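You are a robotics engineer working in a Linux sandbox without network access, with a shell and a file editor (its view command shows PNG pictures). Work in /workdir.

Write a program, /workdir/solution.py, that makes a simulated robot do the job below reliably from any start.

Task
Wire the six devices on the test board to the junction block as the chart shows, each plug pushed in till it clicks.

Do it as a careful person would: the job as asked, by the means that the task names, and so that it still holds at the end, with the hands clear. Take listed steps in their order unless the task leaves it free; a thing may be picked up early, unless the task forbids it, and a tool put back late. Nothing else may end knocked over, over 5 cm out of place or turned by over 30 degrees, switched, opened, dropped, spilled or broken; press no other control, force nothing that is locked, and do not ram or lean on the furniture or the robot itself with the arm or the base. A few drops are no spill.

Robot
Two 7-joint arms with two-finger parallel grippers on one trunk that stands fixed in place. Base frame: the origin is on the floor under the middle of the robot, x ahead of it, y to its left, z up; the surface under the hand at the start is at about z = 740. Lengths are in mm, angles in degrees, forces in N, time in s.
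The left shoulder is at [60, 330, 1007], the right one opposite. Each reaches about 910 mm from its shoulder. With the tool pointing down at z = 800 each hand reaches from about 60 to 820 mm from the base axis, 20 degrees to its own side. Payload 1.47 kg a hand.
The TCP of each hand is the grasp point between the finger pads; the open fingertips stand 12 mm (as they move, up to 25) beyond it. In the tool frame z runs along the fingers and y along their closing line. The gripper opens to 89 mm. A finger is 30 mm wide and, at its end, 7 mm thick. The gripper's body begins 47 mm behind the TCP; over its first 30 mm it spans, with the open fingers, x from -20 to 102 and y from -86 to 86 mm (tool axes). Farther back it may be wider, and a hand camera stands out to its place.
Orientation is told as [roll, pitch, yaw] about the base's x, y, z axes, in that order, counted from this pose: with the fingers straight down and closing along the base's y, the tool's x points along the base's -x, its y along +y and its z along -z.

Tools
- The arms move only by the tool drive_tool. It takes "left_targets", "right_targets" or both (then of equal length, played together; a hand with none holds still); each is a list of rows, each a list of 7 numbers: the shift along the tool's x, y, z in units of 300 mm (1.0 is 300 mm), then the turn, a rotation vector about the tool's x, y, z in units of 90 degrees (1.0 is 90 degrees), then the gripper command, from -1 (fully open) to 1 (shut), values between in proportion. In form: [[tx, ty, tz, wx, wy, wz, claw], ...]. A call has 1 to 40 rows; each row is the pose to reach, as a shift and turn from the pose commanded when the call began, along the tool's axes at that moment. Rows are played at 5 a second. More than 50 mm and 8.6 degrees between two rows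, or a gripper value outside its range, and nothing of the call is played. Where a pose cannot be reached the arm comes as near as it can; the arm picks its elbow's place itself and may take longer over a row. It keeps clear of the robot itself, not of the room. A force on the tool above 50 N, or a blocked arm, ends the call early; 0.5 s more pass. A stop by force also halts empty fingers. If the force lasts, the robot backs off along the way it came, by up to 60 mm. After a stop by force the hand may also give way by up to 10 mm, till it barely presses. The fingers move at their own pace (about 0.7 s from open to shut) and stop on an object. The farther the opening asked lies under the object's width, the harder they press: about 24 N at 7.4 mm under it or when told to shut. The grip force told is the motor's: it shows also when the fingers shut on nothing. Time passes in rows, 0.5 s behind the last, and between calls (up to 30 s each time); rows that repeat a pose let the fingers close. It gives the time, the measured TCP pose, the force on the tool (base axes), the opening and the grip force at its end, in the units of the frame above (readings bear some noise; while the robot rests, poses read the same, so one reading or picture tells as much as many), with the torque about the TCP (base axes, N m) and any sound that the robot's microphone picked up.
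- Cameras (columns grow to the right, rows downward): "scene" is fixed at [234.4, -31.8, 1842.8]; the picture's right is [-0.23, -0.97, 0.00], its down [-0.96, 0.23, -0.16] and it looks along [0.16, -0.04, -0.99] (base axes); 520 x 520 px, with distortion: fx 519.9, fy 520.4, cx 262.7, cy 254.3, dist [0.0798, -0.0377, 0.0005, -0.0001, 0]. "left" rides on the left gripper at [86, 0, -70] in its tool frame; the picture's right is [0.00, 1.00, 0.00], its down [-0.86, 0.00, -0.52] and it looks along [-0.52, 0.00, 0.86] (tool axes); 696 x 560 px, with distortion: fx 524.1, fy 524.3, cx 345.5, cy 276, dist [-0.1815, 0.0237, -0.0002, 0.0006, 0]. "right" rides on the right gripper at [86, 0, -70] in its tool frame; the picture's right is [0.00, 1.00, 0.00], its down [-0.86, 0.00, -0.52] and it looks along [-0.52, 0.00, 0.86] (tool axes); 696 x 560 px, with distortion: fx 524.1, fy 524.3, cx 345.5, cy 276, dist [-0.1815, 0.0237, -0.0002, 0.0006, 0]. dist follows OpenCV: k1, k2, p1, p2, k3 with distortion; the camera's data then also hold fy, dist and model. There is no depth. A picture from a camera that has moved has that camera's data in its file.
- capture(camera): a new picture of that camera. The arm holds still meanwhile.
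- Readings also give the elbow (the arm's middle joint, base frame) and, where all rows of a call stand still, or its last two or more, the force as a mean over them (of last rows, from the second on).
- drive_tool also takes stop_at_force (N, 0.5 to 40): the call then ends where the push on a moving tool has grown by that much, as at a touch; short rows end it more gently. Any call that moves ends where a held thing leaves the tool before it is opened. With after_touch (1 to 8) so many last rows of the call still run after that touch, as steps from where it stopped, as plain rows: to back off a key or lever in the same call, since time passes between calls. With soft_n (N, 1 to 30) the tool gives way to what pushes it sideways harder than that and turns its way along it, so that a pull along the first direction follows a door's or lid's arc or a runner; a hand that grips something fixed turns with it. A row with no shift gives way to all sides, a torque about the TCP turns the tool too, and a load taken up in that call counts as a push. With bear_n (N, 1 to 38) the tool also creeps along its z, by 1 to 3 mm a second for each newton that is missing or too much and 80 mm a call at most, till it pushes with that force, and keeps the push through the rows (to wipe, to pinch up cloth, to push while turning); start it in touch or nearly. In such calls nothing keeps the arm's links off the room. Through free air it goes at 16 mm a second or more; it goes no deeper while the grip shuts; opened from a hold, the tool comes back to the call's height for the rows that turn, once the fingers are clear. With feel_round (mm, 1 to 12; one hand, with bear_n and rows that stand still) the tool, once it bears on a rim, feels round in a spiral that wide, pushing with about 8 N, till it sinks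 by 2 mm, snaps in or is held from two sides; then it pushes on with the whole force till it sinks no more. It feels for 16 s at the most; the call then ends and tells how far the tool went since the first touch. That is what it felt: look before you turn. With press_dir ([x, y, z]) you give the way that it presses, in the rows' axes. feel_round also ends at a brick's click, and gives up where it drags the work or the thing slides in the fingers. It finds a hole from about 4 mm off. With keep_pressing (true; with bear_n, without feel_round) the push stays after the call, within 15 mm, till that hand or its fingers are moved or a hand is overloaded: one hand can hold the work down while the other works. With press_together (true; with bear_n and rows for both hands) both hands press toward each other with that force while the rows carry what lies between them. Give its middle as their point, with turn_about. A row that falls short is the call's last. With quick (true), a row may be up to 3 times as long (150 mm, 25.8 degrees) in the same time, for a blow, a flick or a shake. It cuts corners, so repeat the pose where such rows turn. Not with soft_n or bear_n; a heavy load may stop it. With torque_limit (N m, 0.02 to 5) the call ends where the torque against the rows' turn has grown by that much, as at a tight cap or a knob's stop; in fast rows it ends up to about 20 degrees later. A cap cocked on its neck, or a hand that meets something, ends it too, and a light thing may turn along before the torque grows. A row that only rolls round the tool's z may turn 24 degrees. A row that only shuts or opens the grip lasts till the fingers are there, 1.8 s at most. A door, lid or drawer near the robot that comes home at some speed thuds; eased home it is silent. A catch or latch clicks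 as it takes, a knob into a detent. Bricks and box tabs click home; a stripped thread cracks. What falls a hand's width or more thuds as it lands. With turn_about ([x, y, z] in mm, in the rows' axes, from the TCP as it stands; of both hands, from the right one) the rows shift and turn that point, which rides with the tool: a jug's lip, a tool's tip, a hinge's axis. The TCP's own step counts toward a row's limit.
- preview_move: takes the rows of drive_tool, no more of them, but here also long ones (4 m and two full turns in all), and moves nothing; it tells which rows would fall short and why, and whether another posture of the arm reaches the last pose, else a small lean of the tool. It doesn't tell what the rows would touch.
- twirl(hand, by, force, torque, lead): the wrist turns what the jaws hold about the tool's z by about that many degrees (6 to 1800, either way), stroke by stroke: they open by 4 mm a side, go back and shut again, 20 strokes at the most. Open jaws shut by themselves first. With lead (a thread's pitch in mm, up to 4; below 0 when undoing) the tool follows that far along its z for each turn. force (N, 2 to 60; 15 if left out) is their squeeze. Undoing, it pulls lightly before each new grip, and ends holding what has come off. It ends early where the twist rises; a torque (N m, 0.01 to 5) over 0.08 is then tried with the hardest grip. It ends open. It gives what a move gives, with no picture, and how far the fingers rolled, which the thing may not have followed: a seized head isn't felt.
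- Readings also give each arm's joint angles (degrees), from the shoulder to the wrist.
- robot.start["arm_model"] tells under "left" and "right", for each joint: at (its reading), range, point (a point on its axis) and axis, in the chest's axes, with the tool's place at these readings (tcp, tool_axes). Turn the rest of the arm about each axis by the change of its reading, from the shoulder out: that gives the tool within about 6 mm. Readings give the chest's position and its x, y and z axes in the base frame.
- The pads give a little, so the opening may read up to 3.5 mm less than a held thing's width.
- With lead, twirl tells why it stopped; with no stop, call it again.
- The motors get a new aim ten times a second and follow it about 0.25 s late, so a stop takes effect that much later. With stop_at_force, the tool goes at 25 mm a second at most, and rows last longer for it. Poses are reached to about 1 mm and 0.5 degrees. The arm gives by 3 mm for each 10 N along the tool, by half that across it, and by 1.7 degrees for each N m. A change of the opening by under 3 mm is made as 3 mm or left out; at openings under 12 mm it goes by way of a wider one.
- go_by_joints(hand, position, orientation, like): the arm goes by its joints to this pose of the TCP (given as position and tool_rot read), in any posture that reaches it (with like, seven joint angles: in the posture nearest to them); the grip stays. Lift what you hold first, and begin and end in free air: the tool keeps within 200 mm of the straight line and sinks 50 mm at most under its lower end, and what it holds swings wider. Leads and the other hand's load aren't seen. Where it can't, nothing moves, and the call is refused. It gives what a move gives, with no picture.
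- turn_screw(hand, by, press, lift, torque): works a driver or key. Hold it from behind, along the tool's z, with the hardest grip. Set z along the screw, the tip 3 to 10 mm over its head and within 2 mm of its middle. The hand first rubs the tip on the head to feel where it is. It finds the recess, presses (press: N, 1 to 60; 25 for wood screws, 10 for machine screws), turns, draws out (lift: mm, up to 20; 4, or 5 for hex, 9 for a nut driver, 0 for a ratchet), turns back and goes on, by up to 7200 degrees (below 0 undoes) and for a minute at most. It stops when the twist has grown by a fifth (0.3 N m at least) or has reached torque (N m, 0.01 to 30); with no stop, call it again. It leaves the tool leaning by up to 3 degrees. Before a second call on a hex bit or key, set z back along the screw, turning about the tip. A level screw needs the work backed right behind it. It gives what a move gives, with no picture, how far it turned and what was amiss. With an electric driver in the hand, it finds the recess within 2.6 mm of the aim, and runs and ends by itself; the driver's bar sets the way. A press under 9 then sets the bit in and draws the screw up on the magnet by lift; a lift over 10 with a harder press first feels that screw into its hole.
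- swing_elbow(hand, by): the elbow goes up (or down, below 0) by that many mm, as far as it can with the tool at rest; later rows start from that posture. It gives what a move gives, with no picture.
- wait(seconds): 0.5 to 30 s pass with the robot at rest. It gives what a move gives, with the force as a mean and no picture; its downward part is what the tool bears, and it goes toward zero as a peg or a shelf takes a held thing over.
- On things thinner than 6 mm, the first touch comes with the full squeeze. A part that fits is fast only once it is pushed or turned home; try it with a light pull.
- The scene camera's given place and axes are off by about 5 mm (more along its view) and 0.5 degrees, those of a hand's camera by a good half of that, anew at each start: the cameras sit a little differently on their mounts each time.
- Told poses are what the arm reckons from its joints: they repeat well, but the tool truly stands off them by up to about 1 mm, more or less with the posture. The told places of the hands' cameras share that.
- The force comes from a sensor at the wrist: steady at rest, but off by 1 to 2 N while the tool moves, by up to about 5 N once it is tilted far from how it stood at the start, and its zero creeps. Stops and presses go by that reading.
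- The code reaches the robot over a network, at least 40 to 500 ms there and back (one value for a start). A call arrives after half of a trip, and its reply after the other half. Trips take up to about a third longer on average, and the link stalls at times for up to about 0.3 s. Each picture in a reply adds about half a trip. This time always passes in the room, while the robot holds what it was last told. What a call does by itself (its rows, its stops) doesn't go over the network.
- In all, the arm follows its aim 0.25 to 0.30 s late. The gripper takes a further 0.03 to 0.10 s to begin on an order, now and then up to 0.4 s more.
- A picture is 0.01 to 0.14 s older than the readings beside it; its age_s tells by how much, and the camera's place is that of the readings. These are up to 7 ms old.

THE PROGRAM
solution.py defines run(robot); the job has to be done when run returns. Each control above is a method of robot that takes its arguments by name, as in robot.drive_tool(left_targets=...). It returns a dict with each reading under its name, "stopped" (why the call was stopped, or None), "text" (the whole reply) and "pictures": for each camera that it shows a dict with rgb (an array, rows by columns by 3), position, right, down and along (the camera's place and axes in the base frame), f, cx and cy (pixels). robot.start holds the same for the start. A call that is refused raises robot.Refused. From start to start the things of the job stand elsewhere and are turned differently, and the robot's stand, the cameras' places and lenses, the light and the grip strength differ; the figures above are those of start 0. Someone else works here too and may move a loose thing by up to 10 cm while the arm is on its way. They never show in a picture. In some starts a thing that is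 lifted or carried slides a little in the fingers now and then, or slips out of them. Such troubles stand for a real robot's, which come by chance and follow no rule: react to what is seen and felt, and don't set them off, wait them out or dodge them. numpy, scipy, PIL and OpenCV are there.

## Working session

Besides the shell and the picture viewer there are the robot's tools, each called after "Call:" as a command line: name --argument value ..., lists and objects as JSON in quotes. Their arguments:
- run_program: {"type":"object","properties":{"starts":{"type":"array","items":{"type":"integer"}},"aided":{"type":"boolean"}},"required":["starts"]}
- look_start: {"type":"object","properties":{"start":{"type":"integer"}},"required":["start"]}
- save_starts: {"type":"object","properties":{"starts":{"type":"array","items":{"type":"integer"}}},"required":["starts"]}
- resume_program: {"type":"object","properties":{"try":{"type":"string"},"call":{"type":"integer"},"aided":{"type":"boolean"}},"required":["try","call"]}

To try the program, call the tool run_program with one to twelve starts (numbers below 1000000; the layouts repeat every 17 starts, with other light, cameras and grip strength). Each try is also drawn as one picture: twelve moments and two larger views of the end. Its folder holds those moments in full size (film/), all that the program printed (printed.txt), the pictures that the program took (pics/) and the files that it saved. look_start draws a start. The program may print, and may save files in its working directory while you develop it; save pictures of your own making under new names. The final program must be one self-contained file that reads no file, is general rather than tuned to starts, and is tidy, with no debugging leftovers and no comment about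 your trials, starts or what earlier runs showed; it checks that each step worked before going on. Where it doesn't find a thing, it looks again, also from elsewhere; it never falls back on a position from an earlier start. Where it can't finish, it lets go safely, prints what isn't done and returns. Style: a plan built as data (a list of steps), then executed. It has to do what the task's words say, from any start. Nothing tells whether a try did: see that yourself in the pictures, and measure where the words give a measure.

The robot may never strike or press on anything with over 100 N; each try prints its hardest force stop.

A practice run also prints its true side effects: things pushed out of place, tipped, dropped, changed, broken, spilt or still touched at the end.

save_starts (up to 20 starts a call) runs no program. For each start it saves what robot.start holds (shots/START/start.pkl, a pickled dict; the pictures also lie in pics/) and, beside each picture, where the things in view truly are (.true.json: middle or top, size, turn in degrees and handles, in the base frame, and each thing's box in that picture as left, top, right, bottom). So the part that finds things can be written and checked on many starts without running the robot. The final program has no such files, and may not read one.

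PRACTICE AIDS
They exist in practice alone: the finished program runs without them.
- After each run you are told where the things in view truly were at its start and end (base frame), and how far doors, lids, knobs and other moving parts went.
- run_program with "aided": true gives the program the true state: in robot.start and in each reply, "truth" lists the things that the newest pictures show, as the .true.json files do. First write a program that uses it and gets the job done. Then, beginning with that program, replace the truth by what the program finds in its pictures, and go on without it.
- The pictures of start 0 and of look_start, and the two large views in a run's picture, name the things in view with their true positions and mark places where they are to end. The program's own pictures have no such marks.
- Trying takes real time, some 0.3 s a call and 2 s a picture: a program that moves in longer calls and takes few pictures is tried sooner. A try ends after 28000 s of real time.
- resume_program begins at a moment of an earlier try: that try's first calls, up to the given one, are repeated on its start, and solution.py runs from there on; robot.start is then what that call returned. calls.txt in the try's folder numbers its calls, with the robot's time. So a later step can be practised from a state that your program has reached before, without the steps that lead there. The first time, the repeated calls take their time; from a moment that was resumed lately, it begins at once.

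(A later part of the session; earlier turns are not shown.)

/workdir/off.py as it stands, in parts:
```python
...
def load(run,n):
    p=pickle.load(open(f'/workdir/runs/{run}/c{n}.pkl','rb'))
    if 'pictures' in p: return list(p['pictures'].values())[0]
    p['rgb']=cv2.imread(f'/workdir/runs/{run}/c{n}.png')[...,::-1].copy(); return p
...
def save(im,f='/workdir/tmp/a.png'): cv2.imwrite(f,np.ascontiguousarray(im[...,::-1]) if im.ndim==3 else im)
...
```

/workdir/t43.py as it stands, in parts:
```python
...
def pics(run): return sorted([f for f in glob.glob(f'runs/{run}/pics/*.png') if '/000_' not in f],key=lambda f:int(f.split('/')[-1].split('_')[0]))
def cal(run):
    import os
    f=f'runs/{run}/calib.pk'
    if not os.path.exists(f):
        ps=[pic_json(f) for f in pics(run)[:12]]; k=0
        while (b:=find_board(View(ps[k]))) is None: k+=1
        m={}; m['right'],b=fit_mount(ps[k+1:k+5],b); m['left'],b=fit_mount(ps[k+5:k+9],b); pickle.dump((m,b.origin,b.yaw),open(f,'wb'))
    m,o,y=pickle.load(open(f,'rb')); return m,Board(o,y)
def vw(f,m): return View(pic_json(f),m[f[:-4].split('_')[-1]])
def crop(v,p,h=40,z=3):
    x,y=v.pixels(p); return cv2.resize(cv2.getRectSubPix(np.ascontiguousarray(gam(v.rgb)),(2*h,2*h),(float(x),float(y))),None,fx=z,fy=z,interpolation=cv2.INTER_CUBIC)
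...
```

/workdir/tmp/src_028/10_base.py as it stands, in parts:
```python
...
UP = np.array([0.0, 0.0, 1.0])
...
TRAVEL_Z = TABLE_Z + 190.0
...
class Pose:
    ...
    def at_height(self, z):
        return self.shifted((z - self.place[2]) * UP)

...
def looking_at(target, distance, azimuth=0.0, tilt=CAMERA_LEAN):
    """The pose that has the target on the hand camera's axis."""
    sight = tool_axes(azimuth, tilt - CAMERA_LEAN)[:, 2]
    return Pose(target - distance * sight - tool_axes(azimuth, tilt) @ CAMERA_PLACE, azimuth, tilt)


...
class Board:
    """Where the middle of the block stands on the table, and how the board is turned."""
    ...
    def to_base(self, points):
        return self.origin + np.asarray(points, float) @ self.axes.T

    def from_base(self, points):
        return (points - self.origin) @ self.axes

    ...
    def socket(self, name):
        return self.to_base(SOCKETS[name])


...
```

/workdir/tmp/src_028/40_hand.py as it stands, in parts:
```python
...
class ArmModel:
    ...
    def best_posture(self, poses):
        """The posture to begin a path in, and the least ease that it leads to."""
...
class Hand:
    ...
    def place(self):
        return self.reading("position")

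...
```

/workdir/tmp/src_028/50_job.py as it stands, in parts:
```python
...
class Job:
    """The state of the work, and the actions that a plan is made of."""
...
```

Call:
run_program --starts '[70,71,72,73,74,75,76,77,78,79]'

```text
start 70: the program ran to its end; ended at 899 s after 433 calls; force stops 0; side effects: none; picture: runs/028_start70/film.png
truly, at the start (base frame, mm): yellow lead middle [383.0, 189.0, 743.0]; yellow plug middle [389.0, 323.0, 747.0], turned 163.0 degrees; yellow plug middle [430.0, 314.0, 747.0], turned 168.0 degrees; grey lead middle [291.0, -202.0, 741.0]; grey plug middle [320.0, -70.0, 747.0], turned -22.0 degrees; grey plug middle [359.0, -86.0, 747.0], turned -22.0 degrees; grey lead middle [368.0, -491.0, 743.0]; grey plug middle [338.0, -360.0, 747.0], turned -176.0 degrees; grey plug middle [380.0, -357.0, 747.0], turned -177.0 degrees; yellow lead middle [385.0, 47.0, 743.0]; yellow plug middle [429.0, 173.0, 747.0], turned 158.0 degrees; yellow plug middle [464.0, 155.0, 747.0], turned 151.0 degrees; grey lead middle [382.0, -166.0, 743.0]; grey plug middle [418.0, -36.0, 747.0], turned 155.0 degrees; grey plug middle [456.0, -54.0, 747.0], turned 153.0 degrees; grey lead middle [430.0, -515.0, 743.0]
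truly, at the end (base frame, mm): yellow lead middle [602.0, 24.0, 881.0]; yellow plug middle [560.0, 140.0, 809.0], turned 35.0 degrees; yellow plug middle [568.0, -99.0, 795.0], turned -89.0 degrees; grey lead middle [576.0, -68.0, 842.0]; grey plug middle [568.0, -167.0, 795.0], turned 35.0 degrees; grey plug middle [560.0, 65.0, 805.0], turned -145.0 degrees; grey lead middle [634.0, -322.0, 828.0]; grey plug middle [559.0, -364.0, 799.0], turned 48.0 degrees; grey plug middle [568.0, -235.0, 795.0], turned -31.0 degrees; yellow lead middle [614.0, -246.0, 861.0]; yellow plug middle [568.0, -133.0, 795.0], turned 59.0 degrees; yellow plug middle [560.0, -300.0, 802.0], turned -25.0 degrees; grey lead middle [640.0, -7.0, 823.0]; grey plug middle [568.0, -65.0, 795.0], turned 26.0 degrees; grey plug middle [560.0, 0.0, 809.0], turned -48.0 degrees; grey lead middle [615.0, -322.0, 866.0]
wire the light barrier: the grey plug is not where it should be
All six devices are wired.

start 71: the program ran to its end; ended at 1026 s after 480 calls; force stops 0; side effects: none; picture: runs/028_start71/film.png
truly, at the start (base frame, mm): yellow lead middle [298.0, 178.0, 742.0]; yellow plug middle [333.0, 307.0, 747.0], turned -25.0 degrees; yellow plug middle [371.0, 290.0, 747.0], turned -25.0 degrees; grey lead middle [354.0, -113.0, 744.0]; grey plug middle [346.0, 16.0, 747.0], turned -11.0 degrees; grey plug middle [388.0, 21.0, 748.0], turned -174.0 degrees; grey lead middle [326.0, -375.0, 743.0]; grey plug middle [355.0, -243.0, 747.0], turned 158.0 degrees; grey plug middle [394.0, -259.0, 747.0], turned 157.0 degrees; yellow lead middle [472.0, 319.0, 743.0]; yellow plug middle [542.0, 396.0, 747.0], turned -12.0 degrees; yellow plug middle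 [583.0, 388.0, 747.0], turned 167.0 degrees; grey lead middle [388.0, 10.0, 743.0]; grey plug middle [406.0, 142.0, 747.0], turned 163.0 degrees; grey plug middle [446.0, 131.0, 747.0], turned 163.0 degrees; grey lead middle [481.0, -301.0, 743.0]
truly, at the end (base frame, mm): yellow lead middle [613.0, 175.0, 864.0]; yellow plug middle [560.0, 290.0, 809.0], turned 45.0 degrees; yellow plug middle [568.0, 51.0, 795.0], turned -24.0 degrees; grey lead middle [609.0, 105.0, 873.0]; grey plug middle [560.0, 215.0, 805.0], turned 40.0 degrees; grey plug middle [568.0, -17.0, 795.0], turned -34.0 degrees; grey lead middle [610.0, -174.0, 868.0]; grey plug middle [569.0, -51.0, 795.0], turned 85.0 degrees; grey plug middle [559.0, -289.0, 799.0], turned -34.0 degrees; yellow lead middle [564.0, -91.0, 802.0]; yellow plug middle [568.0, 16.0, 795.0], turned 10.0 degrees; yellow plug middle [560.0, -150.0, 802.0], turned 136.0 degrees; grey lead middle [627.0, 157.0, 831.0]; grey plug middle [559.0, 150.0, 809.0], turned 39.0 degrees; grey plug middle [568.0, 85.0, 795.0], turned -115.0 degrees; grey lead middle [617.0, -169.0, 888.0]
wire the tag scanner: the grey plug is not where it should be
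All six devices are wired.

start 72: the program ran to its end; ended at 1147 s after 578 calls; force stops 0; side effects: none; picture: runs/028_start72/film.png
truly, at the start (base frame, mm): yellow lead middle [441.0, 249.0, 743.0]; yellow plug middle [398.0, 376.0, 747.0], turned 10.0 degrees; yellow plug middle [440.0, 383.0, 747.0], turned -171.0 degrees; grey lead middle [457.0, -12.0, 743.0]; grey plug middle [371.0, 91.0, 747.0], turned -149.0 degrees; grey plug middle [407.0, 113.0, 747.0], turned -150.0 degrees; grey lead middle [430.0, -320.0, 746.0]; grey plug middle [388.0, -194.0, 747.0], turned -161.0 degrees; grey plug middle [412.0, -190.0, 748.0], turned -156.0 degrees; yellow lead middle [540.0, 373.0, 743.0]; yellow plug middle [597.0, 475.0, 747.0], turned -13.0 degrees; yellow plug middle [638.0, 465.0, 747.0], turned 166.0 degrees; grey lead middle [511.0, -58.0, 745.0]; grey plug middle [501.0, 66.0, 747.0], turned -180.0 degrees; grey plug middle [543.0, 66.0, 747.0], turned 179.0 degrees; grey lead middle [461.0, -291.0, 745.0]
truly, at the end (base frame, mm): yellow lead middle [660.0, 224.0, 872.0]; yellow plug middle [609.0, 340.0, 809.0], turned 35.0 degrees; yellow plug middle [620.0, 101.0, 796.0], turned -53.0 degrees; grey lead middle [681.0, -111.0, 802.0]; grey plug middle [610.0, -165.0, 799.0], turned 45.0 degrees; grey plug middle [618.0, -35.0, 795.0], turned -14.0 degrees; grey lead middle [618.0, 116.0, 826.0]; grey plug middle [618.0, 33.0, 795.0], turned 119.0 degrees; grey plug middle [610.0, 265.0, 805.0], turned 15.0 degrees; yellow lead middle [663.0, -7.0, 876.0]; yellow plug middle [617.0, 67.0, 795.0], turned 8.0 degrees; yellow plug middle [610.0, -100.0, 801.0], turned 165.0 degrees; grey lead middle [617.0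, 198.0, 804.0]; grey plug middle [610.0, 200.0, 809.0], turned 42.0 degrees; grey plug middle [618.0, 135.0, 795.0], turned -134.0 degrees; grey lead middle [588.0, -164.0, 822.0]
wire the vacuum switch: the grey plug is not where it should be
wire the tag scanner: the grey plug is not where it should be
wire the light barrier: the fingers did not come down on the table
All six devices are wired.

start 73: the program ran to its end; ended at 794 s after 425 calls; force stops 0; side effects: none; picture: runs/028_start73/film.png
truly, at the start (base frame, mm): yellow lead middle [393.0, 139.0, 743.0]; yellow plug middle [325.0, 255.0, 747.0], turned 22.0 degrees; yellow plug middle [365.0, 270.0, 747.0], turned -159.0 degrees; grey lead middle [379.0, -128.0, 743.0]; grey plug middle [344.0, 1.0, 747.0], turned -174.0 degrees; grey plug middle [386.0, 6.0, 747.0], turned -175.0 degrees; grey lead middle [321.0, -420.0, 743.0]; grey plug middle [331.0, -286.0, 747.0], turned 166.0 degrees; grey plug middle [372.0, -296.0, 747.0], turned 166.0 degrees; yellow lead middle [509.0, 146.0, 750.0]; yellow plug middle [459.0, 256.0, 747.0], turned -147.0 degrees; yellow plug middle [494.0, 280.0, 748.0], turned -142.0 degrees; grey lead middle [451.0, -180.0, 745.0]; grey plug middle [443.0, -67.0, 747.0], turned -173.0 degrees; grey plug middle [485.0, -62.0, 747.0], turned -173.0 degrees; grey lead middle [411.0, -404.0, 743.0]
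truly, at the end (base frame, mm): yellow lead middle [585.0, 68.0, 892.0]; yellow plug middle [559.0, 190.0, 810.0], turned 21.0 degrees; yellow plug middle [568.0, -49.0, 795.0], turned -62.0 degrees; grey lead middle [636.0, 28.0, 823.0]; grey plug middle [567.0, -15.0, 795.0], turned 10.0 degrees; grey plug middle [559.0, 50.0, 809.0], turned -110.0 degrees; grey lead middle [611.0, -272.0, 860.0]; grey plug middle [568.0, -151.0, 795.0], turned 78.0 degrees; grey plug middle [560.0, -390.0, 799.0], turned -25.0 degrees; yellow lead middle [619.0, -209.0, 877.0]; yellow plug middle [560.0, -250.0, 801.0], turned -37.0 degrees; yellow plug middle [568.0, -83.0, 795.0], turned 172.0 degrees; grey lead middle [589.0, 11.0, 867.0]; grey plug middle [559.0, 115.0, 805.0], turned 38.0 degrees; grey plug middle [567.0, -117.0, 795.0], turned -148.0 degrees; grey lead middle [634.0, -258.0, 864.0]
All six devices are wired.

start 74: the program ran to its end; ended at 1134 s after 511 calls; force stops 0; side effects: none; picture: runs/028_start74/film.png
truly, at the start (base frame, mm): yellow lead middle [251.0, 175.0, 743.0]; yellow plug middle [272.0, 307.0, 747.0], turned -19.0 degrees; yellow plug middle [312.0, 294.0, 747.0], turned -19.0 degrees; grey lead middle [324.0, -135.0, 743.0]; grey plug middle [286.0, -7.0, 747.0], turned -172.0 degrees; grey plug middle [327.0, -1.0, 747.0], turned -174.0 degrees; grey lead middle [346.0, -336.0, 743.0]; grey plug middle [289.0, -215.0, 747.0], turned -164.0 degrees; grey plug middle [330.0, -203.0, 747.0], turned -165.0 degrees; yellow lead middle [424.0, 237.0, 743.0]; yellow plug middle [404.0, 344.0, 747.0], turned 32.0 degrees; yellow plug middle [405.0, 371.0, 747.0], turned 51.0 degrees; grey lead middle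 [404.0, -80.0, 743.0]; grey plug middle [406.0, 51.0, 747.0], turned 177.0 degrees; grey plug middle [447.0, 49.0, 747.0], turned -1.0 degrees; grey lead middle [419.0, -320.0, 744.0]
truly, at the end (base frame, mm): yellow lead middle [567.0, 170.0, 861.0]; yellow plug middle [518.0, 51.0, 795.0], turned 121.0 degrees; yellow plug middle [510.0, 290.0, 810.0], turned 44.0 degrees; grey lead middle [584.0, -167.0, 837.0]; grey plug middle [518.0, -85.0, 796.0], turned 21.0 degrees; grey plug middle [509.0, -215.0, 799.0], turned -39.0 degrees; grey lead middle [558.0, 113.0, 850.0]; grey plug middle [509.0, 215.0, 805.0], turned 158.0 degrees; grey plug middle [518.0, -17.0, 795.0], turned 32.0 degrees; yellow lead middle [533.0, -21.0, 819.0]; yellow plug middle [517.0, 15.0, 800.0], turned 30.0 degrees; yellow plug middle [510.0, -149.0, 802.0], turned 168.0 degrees; grey lead middle [584.0, 115.0, 821.0]; grey plug middle [517.0, 85.0, 795.0], turned 17.0 degrees; grey plug middle [509.0, 150.0, 809.0], turned -113.0 degrees; grey lead middle [553.0, -179.0, 837.0]
wire the vacuum switch: the grey plug is not where it should be
wire the light barrier: the grey plug is not where it should be
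All six devices are wired.

start 75: the program ran to its end; ended at 1033 s after 505 calls; force stops 0; side effects: none; picture: runs/028_start75/film.png
truly, at the start (base frame, mm): yellow lead middle [260.0, 183.0, 727.0]; yellow plug middle [318.0, 301.0, 747.0], turned -38.0 degrees; yellow plug middle [351.0, 275.0, 747.0], turned -39.0 degrees; grey lead middle [286.0, -241.0, 740.0]; grey plug middle [316.0, -110.0, 747.0], turned -22.0 degrees; grey plug middle [354.0, -126.0, 747.0], turned -22.0 degrees; grey lead middle [341.0, -485.0, 743.0]; grey plug middle [338.0, -351.0, 747.0], turned 172.0 degrees; grey plug middle [379.0, -357.0, 747.0], turned 171.0 degrees; yellow lead middle [471.0, 63.0, 743.0]; yellow plug middle [415.0, 172.0, 747.0], turned 38.0 degrees; yellow plug middle [448.0, 197.0, 747.0], turned -143.0 degrees; grey lead middle [429.0, -189.0, 743.0]; grey plug middle [440.0, -55.0, 747.0], turned 166.0 degrees; grey plug middle [481.0, -65.0, 747.0], turned 164.0 degrees; grey lead middle [482.0, -527.0, 743.0]
truly, at the end (base frame, mm): yellow lead middle [632.0, -223.0, 849.0]; yellow plug middle [567.0, -133.0, 796.0], turned 50.0 degrees; yellow plug middle [560.0, -300.0, 801.0], turned 18.0 degrees; grey lead middle [576.0, -70.0, 830.0]; grey plug middle [567.0, -167.0, 795.0], turned 36.0 degrees; grey plug middle [560.0, 65.0, 806.0], turned -134.0 degrees; grey lead middle [581.0, -353.0, 821.0]; grey plug middle [568.0, -201.0, 795.0], turned 84.0 degrees; grey plug middle [560.0, -440.0, 799.0], turned -37.0 degrees; yellow lead middle [625.0, 28.0, 854.0]; yellow plug middle [560.0, 140.0, 809.0], turned 36.0 degrees; yellow plug middle [569.0, -98.0, 796.0], turned -2.0 degrees; grey lead middle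 [564.0, 26.0, 827.0]; grey plug middle [560.0, 0.0, 809.0], turned 19.0 degrees; grey plug middle [568.0, -65.0, 795.0], turned -142.0 degrees; grey lead middle [634.0, -323.0, 851.0]
wire the tag scanner: the grey plug is not where it should be
wire the light barrier: the grey plug is not where it should be
All six devices are wired.

start 76: the program ran to its end; ended at 964 s after 503 calls; force stops 0; side effects: none; picture: runs/028_start76/film.png
truly, at the start (base frame, mm): yellow lead middle [328.0, 125.0, 743.0]; yellow plug middle [298.0, 255.0, 747.0], turned 5.0 degrees; yellow plug middle [340.0, 258.0, 747.0], turned -176.0 degrees; grey lead middle [319.0, -161.0, 743.0]; grey plug middle [283.0, -32.0, 747.0], turned -173.0 degrees; grey plug middle [324.0, -27.0, 747.0], turned -175.0 degrees; grey lead middle [293.0, -456.0, 743.0]; grey plug middle [295.0, -322.0, 747.0], turned 170.0 degrees; grey plug middle [336.0, -329.0, 747.0], turned 169.0 degrees; yellow lead middle [432.0, 23.0, 743.0]; yellow plug middle [393.0, 138.0, 747.0], turned 33.0 degrees; yellow plug middle [429.0, 160.0, 747.0], turned -149.0 degrees; grey lead middle [383.0, -255.0, 743.0]; grey plug middle [400.0, -120.0, 747.0], turned 154.0 degrees; grey plug middle [437.0, -138.0, 747.0], turned 133.0 degrees; grey lead middle [386.0, -518.0, 743.0]
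truly, at the end (base frame, mm): yellow lead middle [507.0, 55.0, 811.0]; yellow plug middle [518.0, -99.0, 795.0], turned 92.0 degrees; yellow plug middle [509.0, 140.0, 809.0], turned 37.0 degrees; grey lead middle [597.0, -19.0, 842.0]; grey plug middle [518.0, -65.0, 795.0], turned 8.0 degrees; grey plug middle [510.0, 0.0, 809.0], turned -46.0 degrees; grey lead middle [588.0, -308.0, 854.0]; grey plug middle [519.0, -235.0, 795.0], turned 21.0 degrees; grey plug middle [510.0, -365.0, 800.0], turned -25.0 degrees; yellow lead middle [569.0, -221.0, 862.0]; yellow plug middle [510.0, -300.0, 801.0], turned -23.0 degrees; yellow plug middle [518.0, -133.0, 796.0], turned -158.0 degrees; grey lead middle [505.0, -15.0, 814.0]; grey plug middle [511.0, 65.0, 805.0], turned 19.0 degrees; grey plug middle [518.0, -167.0, 795.0], turned -27.0 degrees; grey lead middle [520.0, -349.0, 819.0]
wire the emergency stop: the left hand did not arrive (stopped in row 5 (left hand): the held thing left the tool; the commanded pose is now the measured one)
All six devices are wired.

start 77: the program ran to its end; ended at 898 s after 421 calls; force stops 0; side effects: none; picture: runs/028_start77/film.png
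truly, at the start (base frame, mm): yellow lead middle [544.0, 290.0, 743.0]; yellow plug middle [470.0, 402.0, 747.0], turned 25.0 degrees; yellow plug middle [509.0, 419.0, 747.0], turned -156.0 degrees; grey lead middle [450.0, -150.0, 743.0]; grey plug middle [435.0, -17.0, 747.0], turned 177.0 degrees; grey plug middle [477.0, -19.0, 747.0], turned 175.0 degrees; grey lead middle [479.0, -419.0, 743.0]; grey plug middle [429.0, -295.0, 747.0], turned -167.0 degrees; grey plug middle [469.0, -285.0, 747.0], turned -168.0 degrees; yellow lead middle [573.0, 120.0, 743.0]; yellow plug middle [529.0, 229.0, 747.0], turned 39.0 degrees; yellow plug middle [562.0, 255.0, 747.0], turned 34.0 degrees; grey lead middle [579.0, -131.0, 743.0]; grey plug middle [554.0, -11.0, 747.0], turned -157.0 degrees; grey plug middle [568.0, 7.0, 748.0], turned 168.0 degrees; grey lead middle [577.0, -395.0, 743.0]
truly, at the end (base frame, mm): yellow lead middle [725.0, 118.0, 818.0]; yellow plug middle [668.0, 1.0, 795.0], turned 8.0 degrees; yellow plug middle [660.0, 240.0, 809.0], turned -75.0 degrees; grey lead middle [733.0, -207.0, 865.0]; grey plug middle [668.0, -135.0, 795.0], turned 26.0 degrees; grey plug middle [659.0, -264.0, 799.0], turned -18.0 degrees; grey lead middle [711.0, -222.0, 860.0]; grey plug middle [668.0, -101.0, 795.0], turned 81.0 degrees; grey plug middle [659.0, -339.0, 799.0], turned -22.0 degrees; yellow lead middle [721.0, -106.0, 870.0]; yellow plug middle [667.0, -33.0, 795.0], turned 13.0 degrees; yellow plug middle [660.0, -200.0, 801.0], turned 168.0 degrees; grey lead middle [691.0, 54.0, 882.0]; grey plug middle [659.0, 165.0, 805.0], turned 17.0 degrees; grey plug middle [668.0, -67.0, 795.0], turned -141.0 degrees; grey lead middle [742.0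, 70.0, 852.0]
All six devices are wired.

start 78: the program ran to its end; ended at 1056 s after 557 calls; force stops 0; side effects: none; picture: runs/028_start78/film.png
truly, at the start (base frame, mm): yellow lead middle [390.0, 229.0, 743.0]; yellow plug middle [364.0, 361.0, 747.0], turned 3.0 degrees; yellow plug middle [406.0, 362.0, 747.0], turned -178.0 degrees; grey lead middle [299.0, -146.0, 743.0]; grey plug middle [294.0, -12.0, 747.0], turned 173.0 degrees; grey plug middle [335.0, -17.0, 747.0], turned 171.0 degrees; grey lead middle [271.0, -458.0, 743.0]; grey plug middle [284.0, -324.0, 747.0], turned 165.0 degrees; grey plug middle [324.0, -335.0, 747.0], turned 165.0 degrees; yellow lead middle [432.0, 228.0, 744.0]; yellow plug middle [472.0, 355.0, 747.0], turned -26.0 degrees; yellow plug middle [511.0, 337.0, 747.0], turned -26.0 degrees; grey lead middle [400.0, -142.0, 743.0]; grey plug middle [400.0, -8.0, 747.0], turned 171.0 degrees; grey plug middle [442.0, -14.0, 747.0], turned 169.0 degrees; grey lead middle [424.0, -408.0, 743.0]
truly, at the end (base frame, mm): yellow lead middle [571.0, -175.0, 829.0]; yellow plug middle [509.0, -250.0, 801.0], turned -27.0 degrees; yellow plug middle [518.0, -83.0, 796.0], turned 175.0 degrees; grey lead middle [532.0, -2.0, 847.0]; grey plug middle [518.0, -117.0, 795.0], turned 15.0 degrees; grey plug middle [510.0, 115.0, 805.0], turned -102.0 degrees; grey lead middle [491.0, -296.0, 799.0]; grey plug middle [510.0, -390.0, 800.0], turned -14.0 degrees; grey plug middle [517.0, -151.0, 796.0], turned -160.0 degrees; yellow lead middle [574.0, 68.0, 820.0]; yellow plug middle [518.0, -49.0, 795.0], turned 31.0 degrees; yellow plug middle [510.0, 190.0, 809.0], turned -76.0 degrees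; grey lead middle [589.0, 29.0, 828.0]; grey plug middle [517.0, -15.0, 795.0], turned 15.0 degrees; grey plug middle [509.0, 50.0, 809.0], turned -111.0 degrees; grey lead middle [583.0, -255.0, 843.0]
wire the signal lamp: the plug did not click into the signal lamp
wire the light barrier: the grey plug is not where it should be
All six devices are wired.

start 79: the program ran to its end; ended at 966 s after 544 calls; force stops 0; side effects: none; picture: runs/028_start79/film.png
truly, at the start (base frame, mm): yellow lead middle [420.0, 148.0, 743.0]; yellow plug middle [335.0, 252.0, 747.0], turned 32.0 degrees; yellow plug middle [371.0, 273.0, 747.0], turned -150.0 degrees; grey lead middle [351.0, -241.0, 743.0]; grey plug middle [318.0, -111.0, 747.0], turned -175.0 degrees; grey plug middle [360.0, -107.0, 747.0], turned -177.0 degrees; grey lead middle [368.0, -552.0, 745.0]; grey plug middle [317.0, -425.0, 748.0], turned -43.0 degrees; grey plug middle [375.0, -431.0, 747.0], turned 166.0 degrees; yellow lead middle [451.0, 150.0, 747.0]; yellow plug middle [525.0, 234.0, 747.0], turned -35.0 degrees; yellow plug middle [555.0, 245.0, 747.0], turned 162.0 degrees; grey lead middle [475.0, -154.0, 743.0]; grey plug middle [421.0, -43.0, 747.0], turned -145.0 degrees; grey plug middle [455.0, -19.0, 747.0], turned 37.0 degrees; grey lead middle [453.0, -462.0, 743.0]
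truly, at the end (base frame, mm): yellow lead middle [619.0, 24.0, 847.0]; yellow plug middle [560.0, 140.0, 809.0], turned 24.0 degrees; yellow plug middle [568.0, -99.0, 795.0], turned -80.0 degrees; grey lead middle [605.0, -48.0, 877.0]; grey plug middle [560.0, 65.0, 805.0], turned 27.0 degrees; grey plug middle [567.0, -167.0, 795.0], turned -55.0 degrees; grey lead middle [608.0, -320.0, 834.0]; grey plug middle [568.0, -201.0, 795.0], turned 111.0 degrees; grey plug middle [560.0, -440.0, 799.0], turned 157.0 degrees; yellow lead middle [611.0, -237.0, 868.0]; yellow plug middle [567.0, -133.0, 795.0], turned -12.0 degrees; yellow plug middle [560.0, -300.0, 801.0], turned -18.0 degrees; grey lead middle [578.0, -54.0, 832.0]; grey plug middle [560.0, 0.0, 809.0], turned -45.0 degrees; grey plug middle [568.0, -65.0, 796.0], turned -116.0 degrees; grey lead middle [601.0, -320.0, 816.0]
wire the vacuum switch: the grey plug is not where it should be
wire the tag scanner: the plug did not click into the port 1
All six devices are wired.
```

```bash
cd /workdir
head -c 1500 runs/028_start74/calls.txt; echo; grep -il "pop" runs/02[68]*/calls.txt; ls runs/028_start74/pics | wc -l; ls runs/028_start74/film
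```

```text
1 3.4 s go_by_joints
2 8.5 s go_by_joints
3 9.0 s capture
4 15.1 s go_by_joints
5 16.3 s drive_tool
6 16.8 s capture
7 22.1 s drive_tool
8 22.5 s capture
9 25.5 s drive_tool
10 26.0 s capture
11 28.5 s drive_tool
12 28.9 s capture
13 31.2 s drive_tool
14 35.4 s go_by_joints
15 37.8 s go_by_joints
16 38.9 s drive_tool
17 39.4 s capture
18 44.6 s drive_tool
19 45.1 s capture
20 48.1 s drive_tool
21 48.5 s capture
22 51.0 s drive_tool
23 51.5 s capture
24 53.8 s drive_tool
25 55.6 s go_by_joints
26 56.0 s capture
27 60.7 s go_by_joints
28 61.2 s capture
29 64.8 s go_by_joints
30 65.2 s capture
31 69.0 s go_by_joints
32 71.4 s go_by_joints
33 71.9 s capture
34 75.7 s go_by_joints
35 76.1 s capture
36 82.3 s go_by_joints
37 83.5 s drive_tool
38 84.0 s capture
39 88.0 s drive_tool
40 91.4 s drive_tool
41 92.6 s drive_tool
42 94.0 s drive_tool
43 96.0 s drive_tool
44 100.5 s drive_tool
45 102.2 s go_by_joints
46 106.2 s drive_tool
47 108.2 s drive_tool
48 111.9 s drive_tool
49 116.5 s drive_tool
50 117.7 s drive_tool
51 120.6 s drive_tool
52 121.0 s capture
53 124.3 s drive_tool
54 125.9 s drive_tool
55 127.9 s drive_tool
56 129.5 s drive_tool
57 131.1 s drive_tool
58 132.7 s drive_tool
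59 134.3 s drive_tool
60 135.7 s drive_tool
61 138.4 s drive_tool
62 143.3 s go_by_joints
63 145.2 s drive_tool
64 145.7 s capture
65 149.6 s drive_tool
66 153.1 s drive_tool
67 154.3 s drive_tool
68 155.9 s drive_tool
69 157.9 s drive_tool
70 162.5 s drive_tool
71 164.9 s drive_tool
72 165.4 s captu
170
00_0s.png
01_45s.png
02_82s.png
03_133s.png
04_192s.png
05_270s.png
06_377s.png
07_518s.png
08_678s.png
09_838s.png
10_983s.png
11_1134s.png
```

View /workdir/runs/028_start74/film.png

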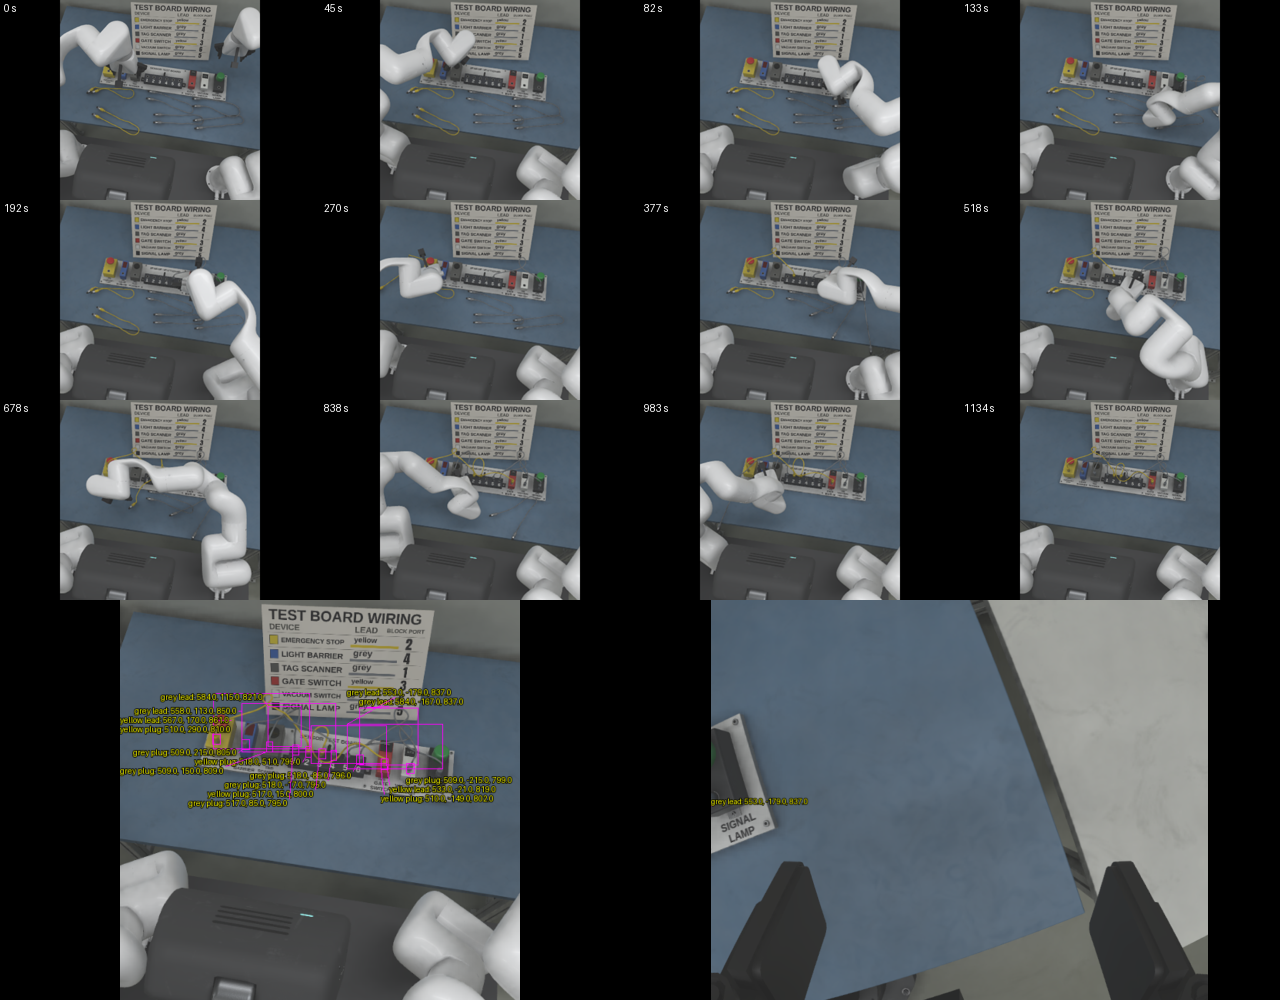

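```bash
cd /workdir && ls runs/028_start74/pics | tail -12; cat t43.py | head -40
```

```text
538_left.json
538_left.png
546_left.json
546_left.png
559_left.json
559_left.png
562_right.json
562_right.png
565_left.json
565_left.png
568_right.json
568_right.png
from off import *; from sol import *; from t36 import pic_json
def pics(run): return sorted([f for f in glob.glob(f'runs/{run}/pics/*.png') if '/000_' not in f],key=lambda f:int(f.split('/')[-1].split('_')[0]))
def cal(run):
    import os
    f=f'runs/{run}/calib.pk'
    if not os.path.exists(f):
        ps=[pic_json(f) for f in pics(run)[:12]]; k=0
        while (b:=find_board(View(ps[k]))) is None: k+=1
        m={}; m['right'],b=fit_mount(ps[k+1:k+5],b); m['left'],b=fit_mount(ps[k+5:k+9],b); pickle.dump((m,b.origin,b.yaw),open(f,'wb'))
    m,o,y=pickle.load(open(f,'rb')); return m,Board(o,y)
def vw(f,m): return View(pic_json(f),m[f[:-4].split('_')[-1]])
def crop(v,p,h=40,z=3):
    x,y=v.pixels(p); return cv2.resize(cv2.getRectSubPix(np.ascontiguousarray(gam(v.rgb)),(2*h,2*h),(float(x),float(y))),None,fx=z,fy=z,interpolation=cv2.INTER_CUBIC)
def ring_score(view,expected,search):
    step,border=.25,28
    points = grid(expected, search + border * step, search + border * step, step)
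    return ring_response(view.sample(points).mean(axis=-1), step)[border:-border, border:-border].max()
if __name__=='__main__':
    out=[]
    for run,s,k in (('026_start61','vacuum switch',(-3,-1)),('026_start65','light barrier',(-4,-2)),('026_start64','vacuum switch',(-3,-1))):
        m,b=cal(run)
        for i in k:
            v=vw(pics(run)[i],m); out.append(crop(v,b.socket(s)+10*UP,36,3)); print(run,pics(run)[i][-14:],round(ring_score(v,b.socket(s),2),2))
    save(np.hstack(out))
```

```bash
cd /workdir && export OMP_NUM_THREADS=1 && grep -n "def save" -A4 off.py; cat > t50.py <<'E'
from t43 import *
run='028_start74'; m,b=cal(run); ps=pics(run)
out=[]
for i in (-4,-3,-2,-1):
    v=vw(ps[i],m); out.append(crop(v,b.socket('port 3')+30*UP,80,3))
save(np.vstack([np.hstack(out[:2]),np.hstack(out[2:])]))
E
python3 t50.py
```

```text
9:def save(im,f='/workdir/tmp/a.png'): cv2.imwrite(f,np.ascontiguousarray(im[...,::-1]) if im.ndim==3 else im)
10-def calib(run):
11-    import sol,os
12-    f=f'/workdir/runs/{run}/calib.pk'
13-    if os.path.exists(f):
```

View /workdir/tmp/a.png

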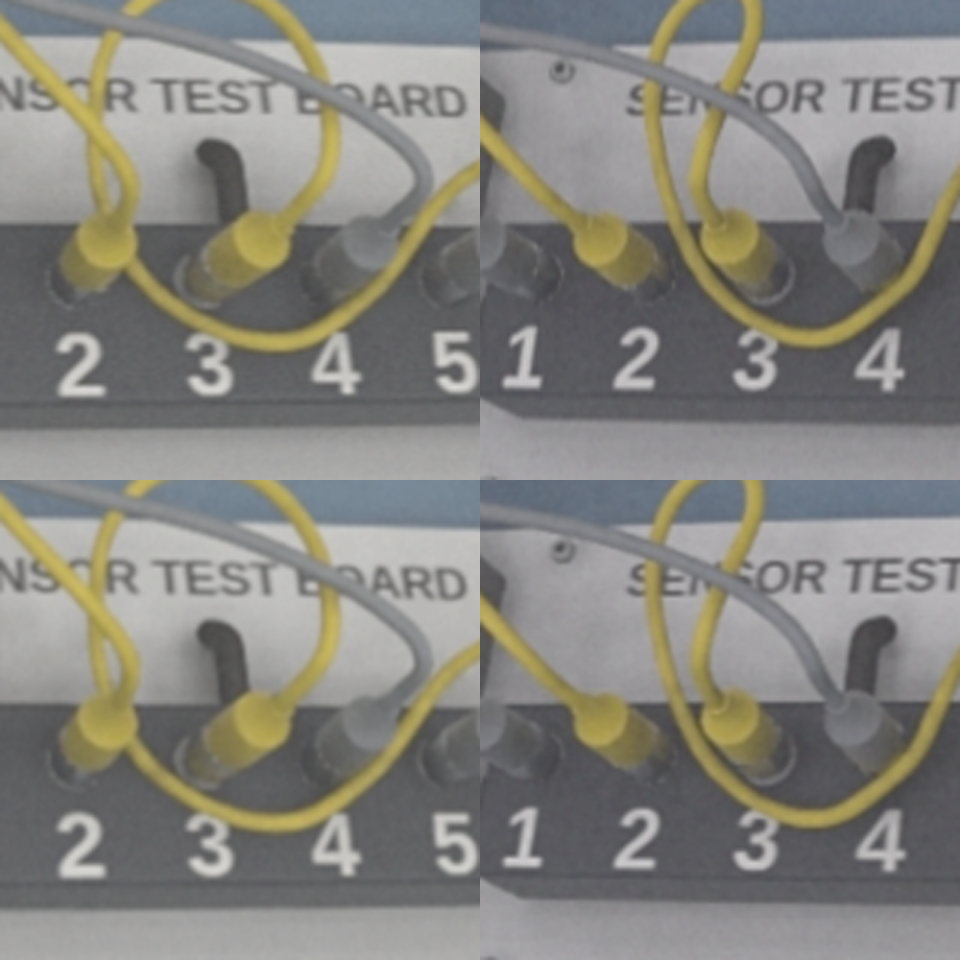

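```bash
cd /workdir && cat e10.py; tail -3 runs/028_start74/calls.txt; tail -2 runs/026_start64/calls.txt; cat runs/027_start40/printed.txt | head
```

```text
def back_off(hand, socket):
    R=hand.robot; q=hand.board.socket(socket)+16*UP
    def tz(tag):
        r=R.capture(camera=hand.side); t=min((t for t in r['truth'] if 'plug' in t['name']),key=lambda t:np.linalg.norm(t['centre']-q))
        print(tag,'z%.1f F'%hand.place[2],hand.force.round(1),t['centre'],t.get('tilt'),hand.sounds[-12:]); hand.sounds=''
    tz('seated'); x=hand.pose.axes[:,0]; base=hand.pose
    for d in (3,4.5,6,7.5,9,10.5):
        hand.play([base.shifted(d*x)]*3); tz(d)
    hand.play([base.shifted(4*x)]*3); tz('back')
    hand.grip(22.); tz('open'); hand.reply=R.wait(seconds=10); tz('later')
    raise RuntimeError('done')

_run0=run
def run(robot):
    try: _run0(robot)
    except Exception as e:
        import traceback; tb=traceback.extract_tb(e.__traceback__); print('EXC',repr(e),[(f.name,f.line[:60]) for f in tb[-3:]])
    robot.capture(camera='scene')
507 1130.3 s go_by_joints
508 1130.8 s capture
509 1133.8 s go_by_joints
457 852.7 s capture
458 857.2 s go_by_joints
seated z812.3 F [ 2.5  3.5 -0.3] [330.0, -203.0, 747.0] 90 heard: snap
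3 z812.4 F [ 3.3  3.8 -7.2] [330.0, -203.0, 747.0] 90 
4.5 z812.7 F [ 3.2  3.8 -8.9] [330.0, -203.0, 747.0] 90 
6 z813.7 F [ 1.9  4.7 -9.1] [330.0, -203.0, 747.0] 90 
7.5 z814.9 F [ 1.7  5.1 -9.3] [330.0, -203.0, 747.0] 90 
9 z820.6 F [-1.5  3.4  0. ] [330.0, -203.0, 747.0] 90 heard: pop
10.5 z821.6 F [0.4 1.1 0.3] [330.0, -203.0, 747.0] 90 
back z818.6 F [2.4 1.3 4.8] [330.0, -203.0, 747.0] 90 
open z818.6 F [0.4 1.5 0. ] [330.0, -203.0, 747.0] 90 
later z818.7 F [0.4 1.4 0.1] [330.0, -203.0, 747.0] 90 
```

```bash
cd /workdir && export OMP_NUM_THREADS=1 && cat mkjob.py; cat > t51.py <<'E'
from off import *; from sol import *
class R: start=pickle.load(open('shots/4/start.pkl','rb'))
job=Job(R)
for left,d,az,tilt in product((50,150,220),(280,),(-45,-25,0,25,45),(70,85)):
    es=[]
    for x,y in product((518,668),(-150,50)):
        b=Board(np.array([x,y,740.]),0)
        for h in job.hands:
            p=looking_at(b.to_base([0,h.outward*left,55]),d,h.outward*az,tilt)
            es.append(h.arm.best_posture([p.at_height(max(TRAVEL_Z,p.place[2])),p])[1])
    print(left,d,az,tilt,b.from_base(p.place).round(),np.round(es))
E
python3 t51.py
```

```text
# mkjob.py run : prints code that rebuilds a calibrated Job for resume experiments
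from off import *; import sys
m,b=calib(sys.argv[1])
print(f'''
def ready_job(robot):
    job=Job(robot); job.board=Board(np.array({b.origin.tolist()}),{float(b.yaw)}); job.table=TableMap(job.board)
    for h,m in zip(job.hands,{[m['left'].tolist(),m['right'].tolist()]}): h.board=job.board; h.mount_error=np.array(m)
    job.links={{l.device:l for l in [Link('emergency stop','yellow','port 2'),Link('light barrier','grey','port 4'),Link('tag scanner','grey','port 1'),Link('gate switch','yellow','port 3'),Link('vacuum switch','grey','port 6'),Link('signal lamp','grey','port 5')]}}
    return job
''')
50 280 -45 70 [ -99. -149.  168.] [20. 20. 20. 14. 20. 20. 20. 20.]
50 280 -45 85 [-116. -166.  128.] [ 0.  4.  5.  1.  1. 16. 13. 12.]
50 280 -25 70 [-127. -109.  168.] [19.  5.  3. 13. 20. 20. 20. 20.]
50 280 -25 85 [-149. -119.  128.] [  20.  -28. -443.    4.   11.    5.    3.    0.]
50 280 0 70 [-140.  -50.  168.] [20.  2. 17. 20. 20. 20. 20. 20.]
50 280 0 85 [-164.  -50.  128.] [20.  4. 12. 18. 20.  8. 20. 20.]
50 280 25 70 [-127.    9.  168.] [20. 20. 20. 20. 20. 20. 20. 20.]
50 280 25 85 [-149.   19.  128.] [20. 19. 20. 20. 20. 20. 20. 20.]
50 280 45 70 [-99.  49. 168.] [  -9.   20.   20.   20. -270.   20.   20.   20.]
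50 280 45 85 [-116.   66.  128.] [-129.   19.   20.   20. -390.   20.   20.    8.]
150 280 -45 70 [ -99. -249.  168.] [14. 20. 20. 20. 20. 20. 20. 20.]
150 280 -45 85 [-116. -266.  128.] [ 1.  9.  4.  5. 12. 19. 16. 13.]
150 280 -25 70 [-127. -209.  168.] [13. 16.  5.  3. 20. 20. 20. 20.]
150 280 -25 85 [-149. -219.  128.] [   4.    3.  -28. -444.    0.    9.    5.    3.]
150 280 0 70 [-140. -150.  168.] [ 20. -21.   2.  17.  20.  17.  20.  20.]
150 280 0 85 [-164. -150.  128.] [  18. -248.    4.   12.   20.    0.    8.   20.]
150 280 25 70 [-127.  -91.  168.] [20. 10. 20. 20. 20. 20. 20. 20.]
150 280 25 85 [-149.  -81.  128.] [20.  8. 19. 20. 20. 20. 20. 20.]
150 280 45 70 [-99. -51. 168.] [20. 20. 20. 20. 20. 20. 20. 20.]
150 280 45 85 [-116.  -34.  128.] [20. 13. 19. 20.  8. 20. 20. 20.]
220 280 -45 70 [ -99. -319.  168.] [20. 20. 20. 17. 20. 20. 20. 20.]
220 280 -45 85 [-116. -336.  128.] [ 5. 13.  7.  4. 13. 20. 18. 15.]
220 280 -25 70 [-127. -279.  168.] [ 5. 20. 14.  6. 20. 20. 20. 20.]
220 280 -25 85 [-149. -289.  128.] [-154.    4.    4.  -27.    0.   13.    8.    2.]
220 280 0 70 [-140. -220.  168.] [20.  0.  0.  6. 20. 17. 18. 20.]
220 280 0 85 [-164. -220.  128.] [  17.  -65. -107.    4.   20.  -83.    0.   18.]
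220 280 25 70 [-127. -161.  168.] [20.  5. 15. 20. 20. 20. 20. 20.]
220 280 25 85 [-149. -151.  128.] [19.  4. 13. 17. 20. 20. 20. 20.]
220 280 45 70 [ -99. -121.  168.] [20. 20. 20. 20. 20. 20. 20. 20.]
220 280 45 85 [-116. -104.  128.] [20. 15. 14. 20. 20. 20. 20. 20.]
```

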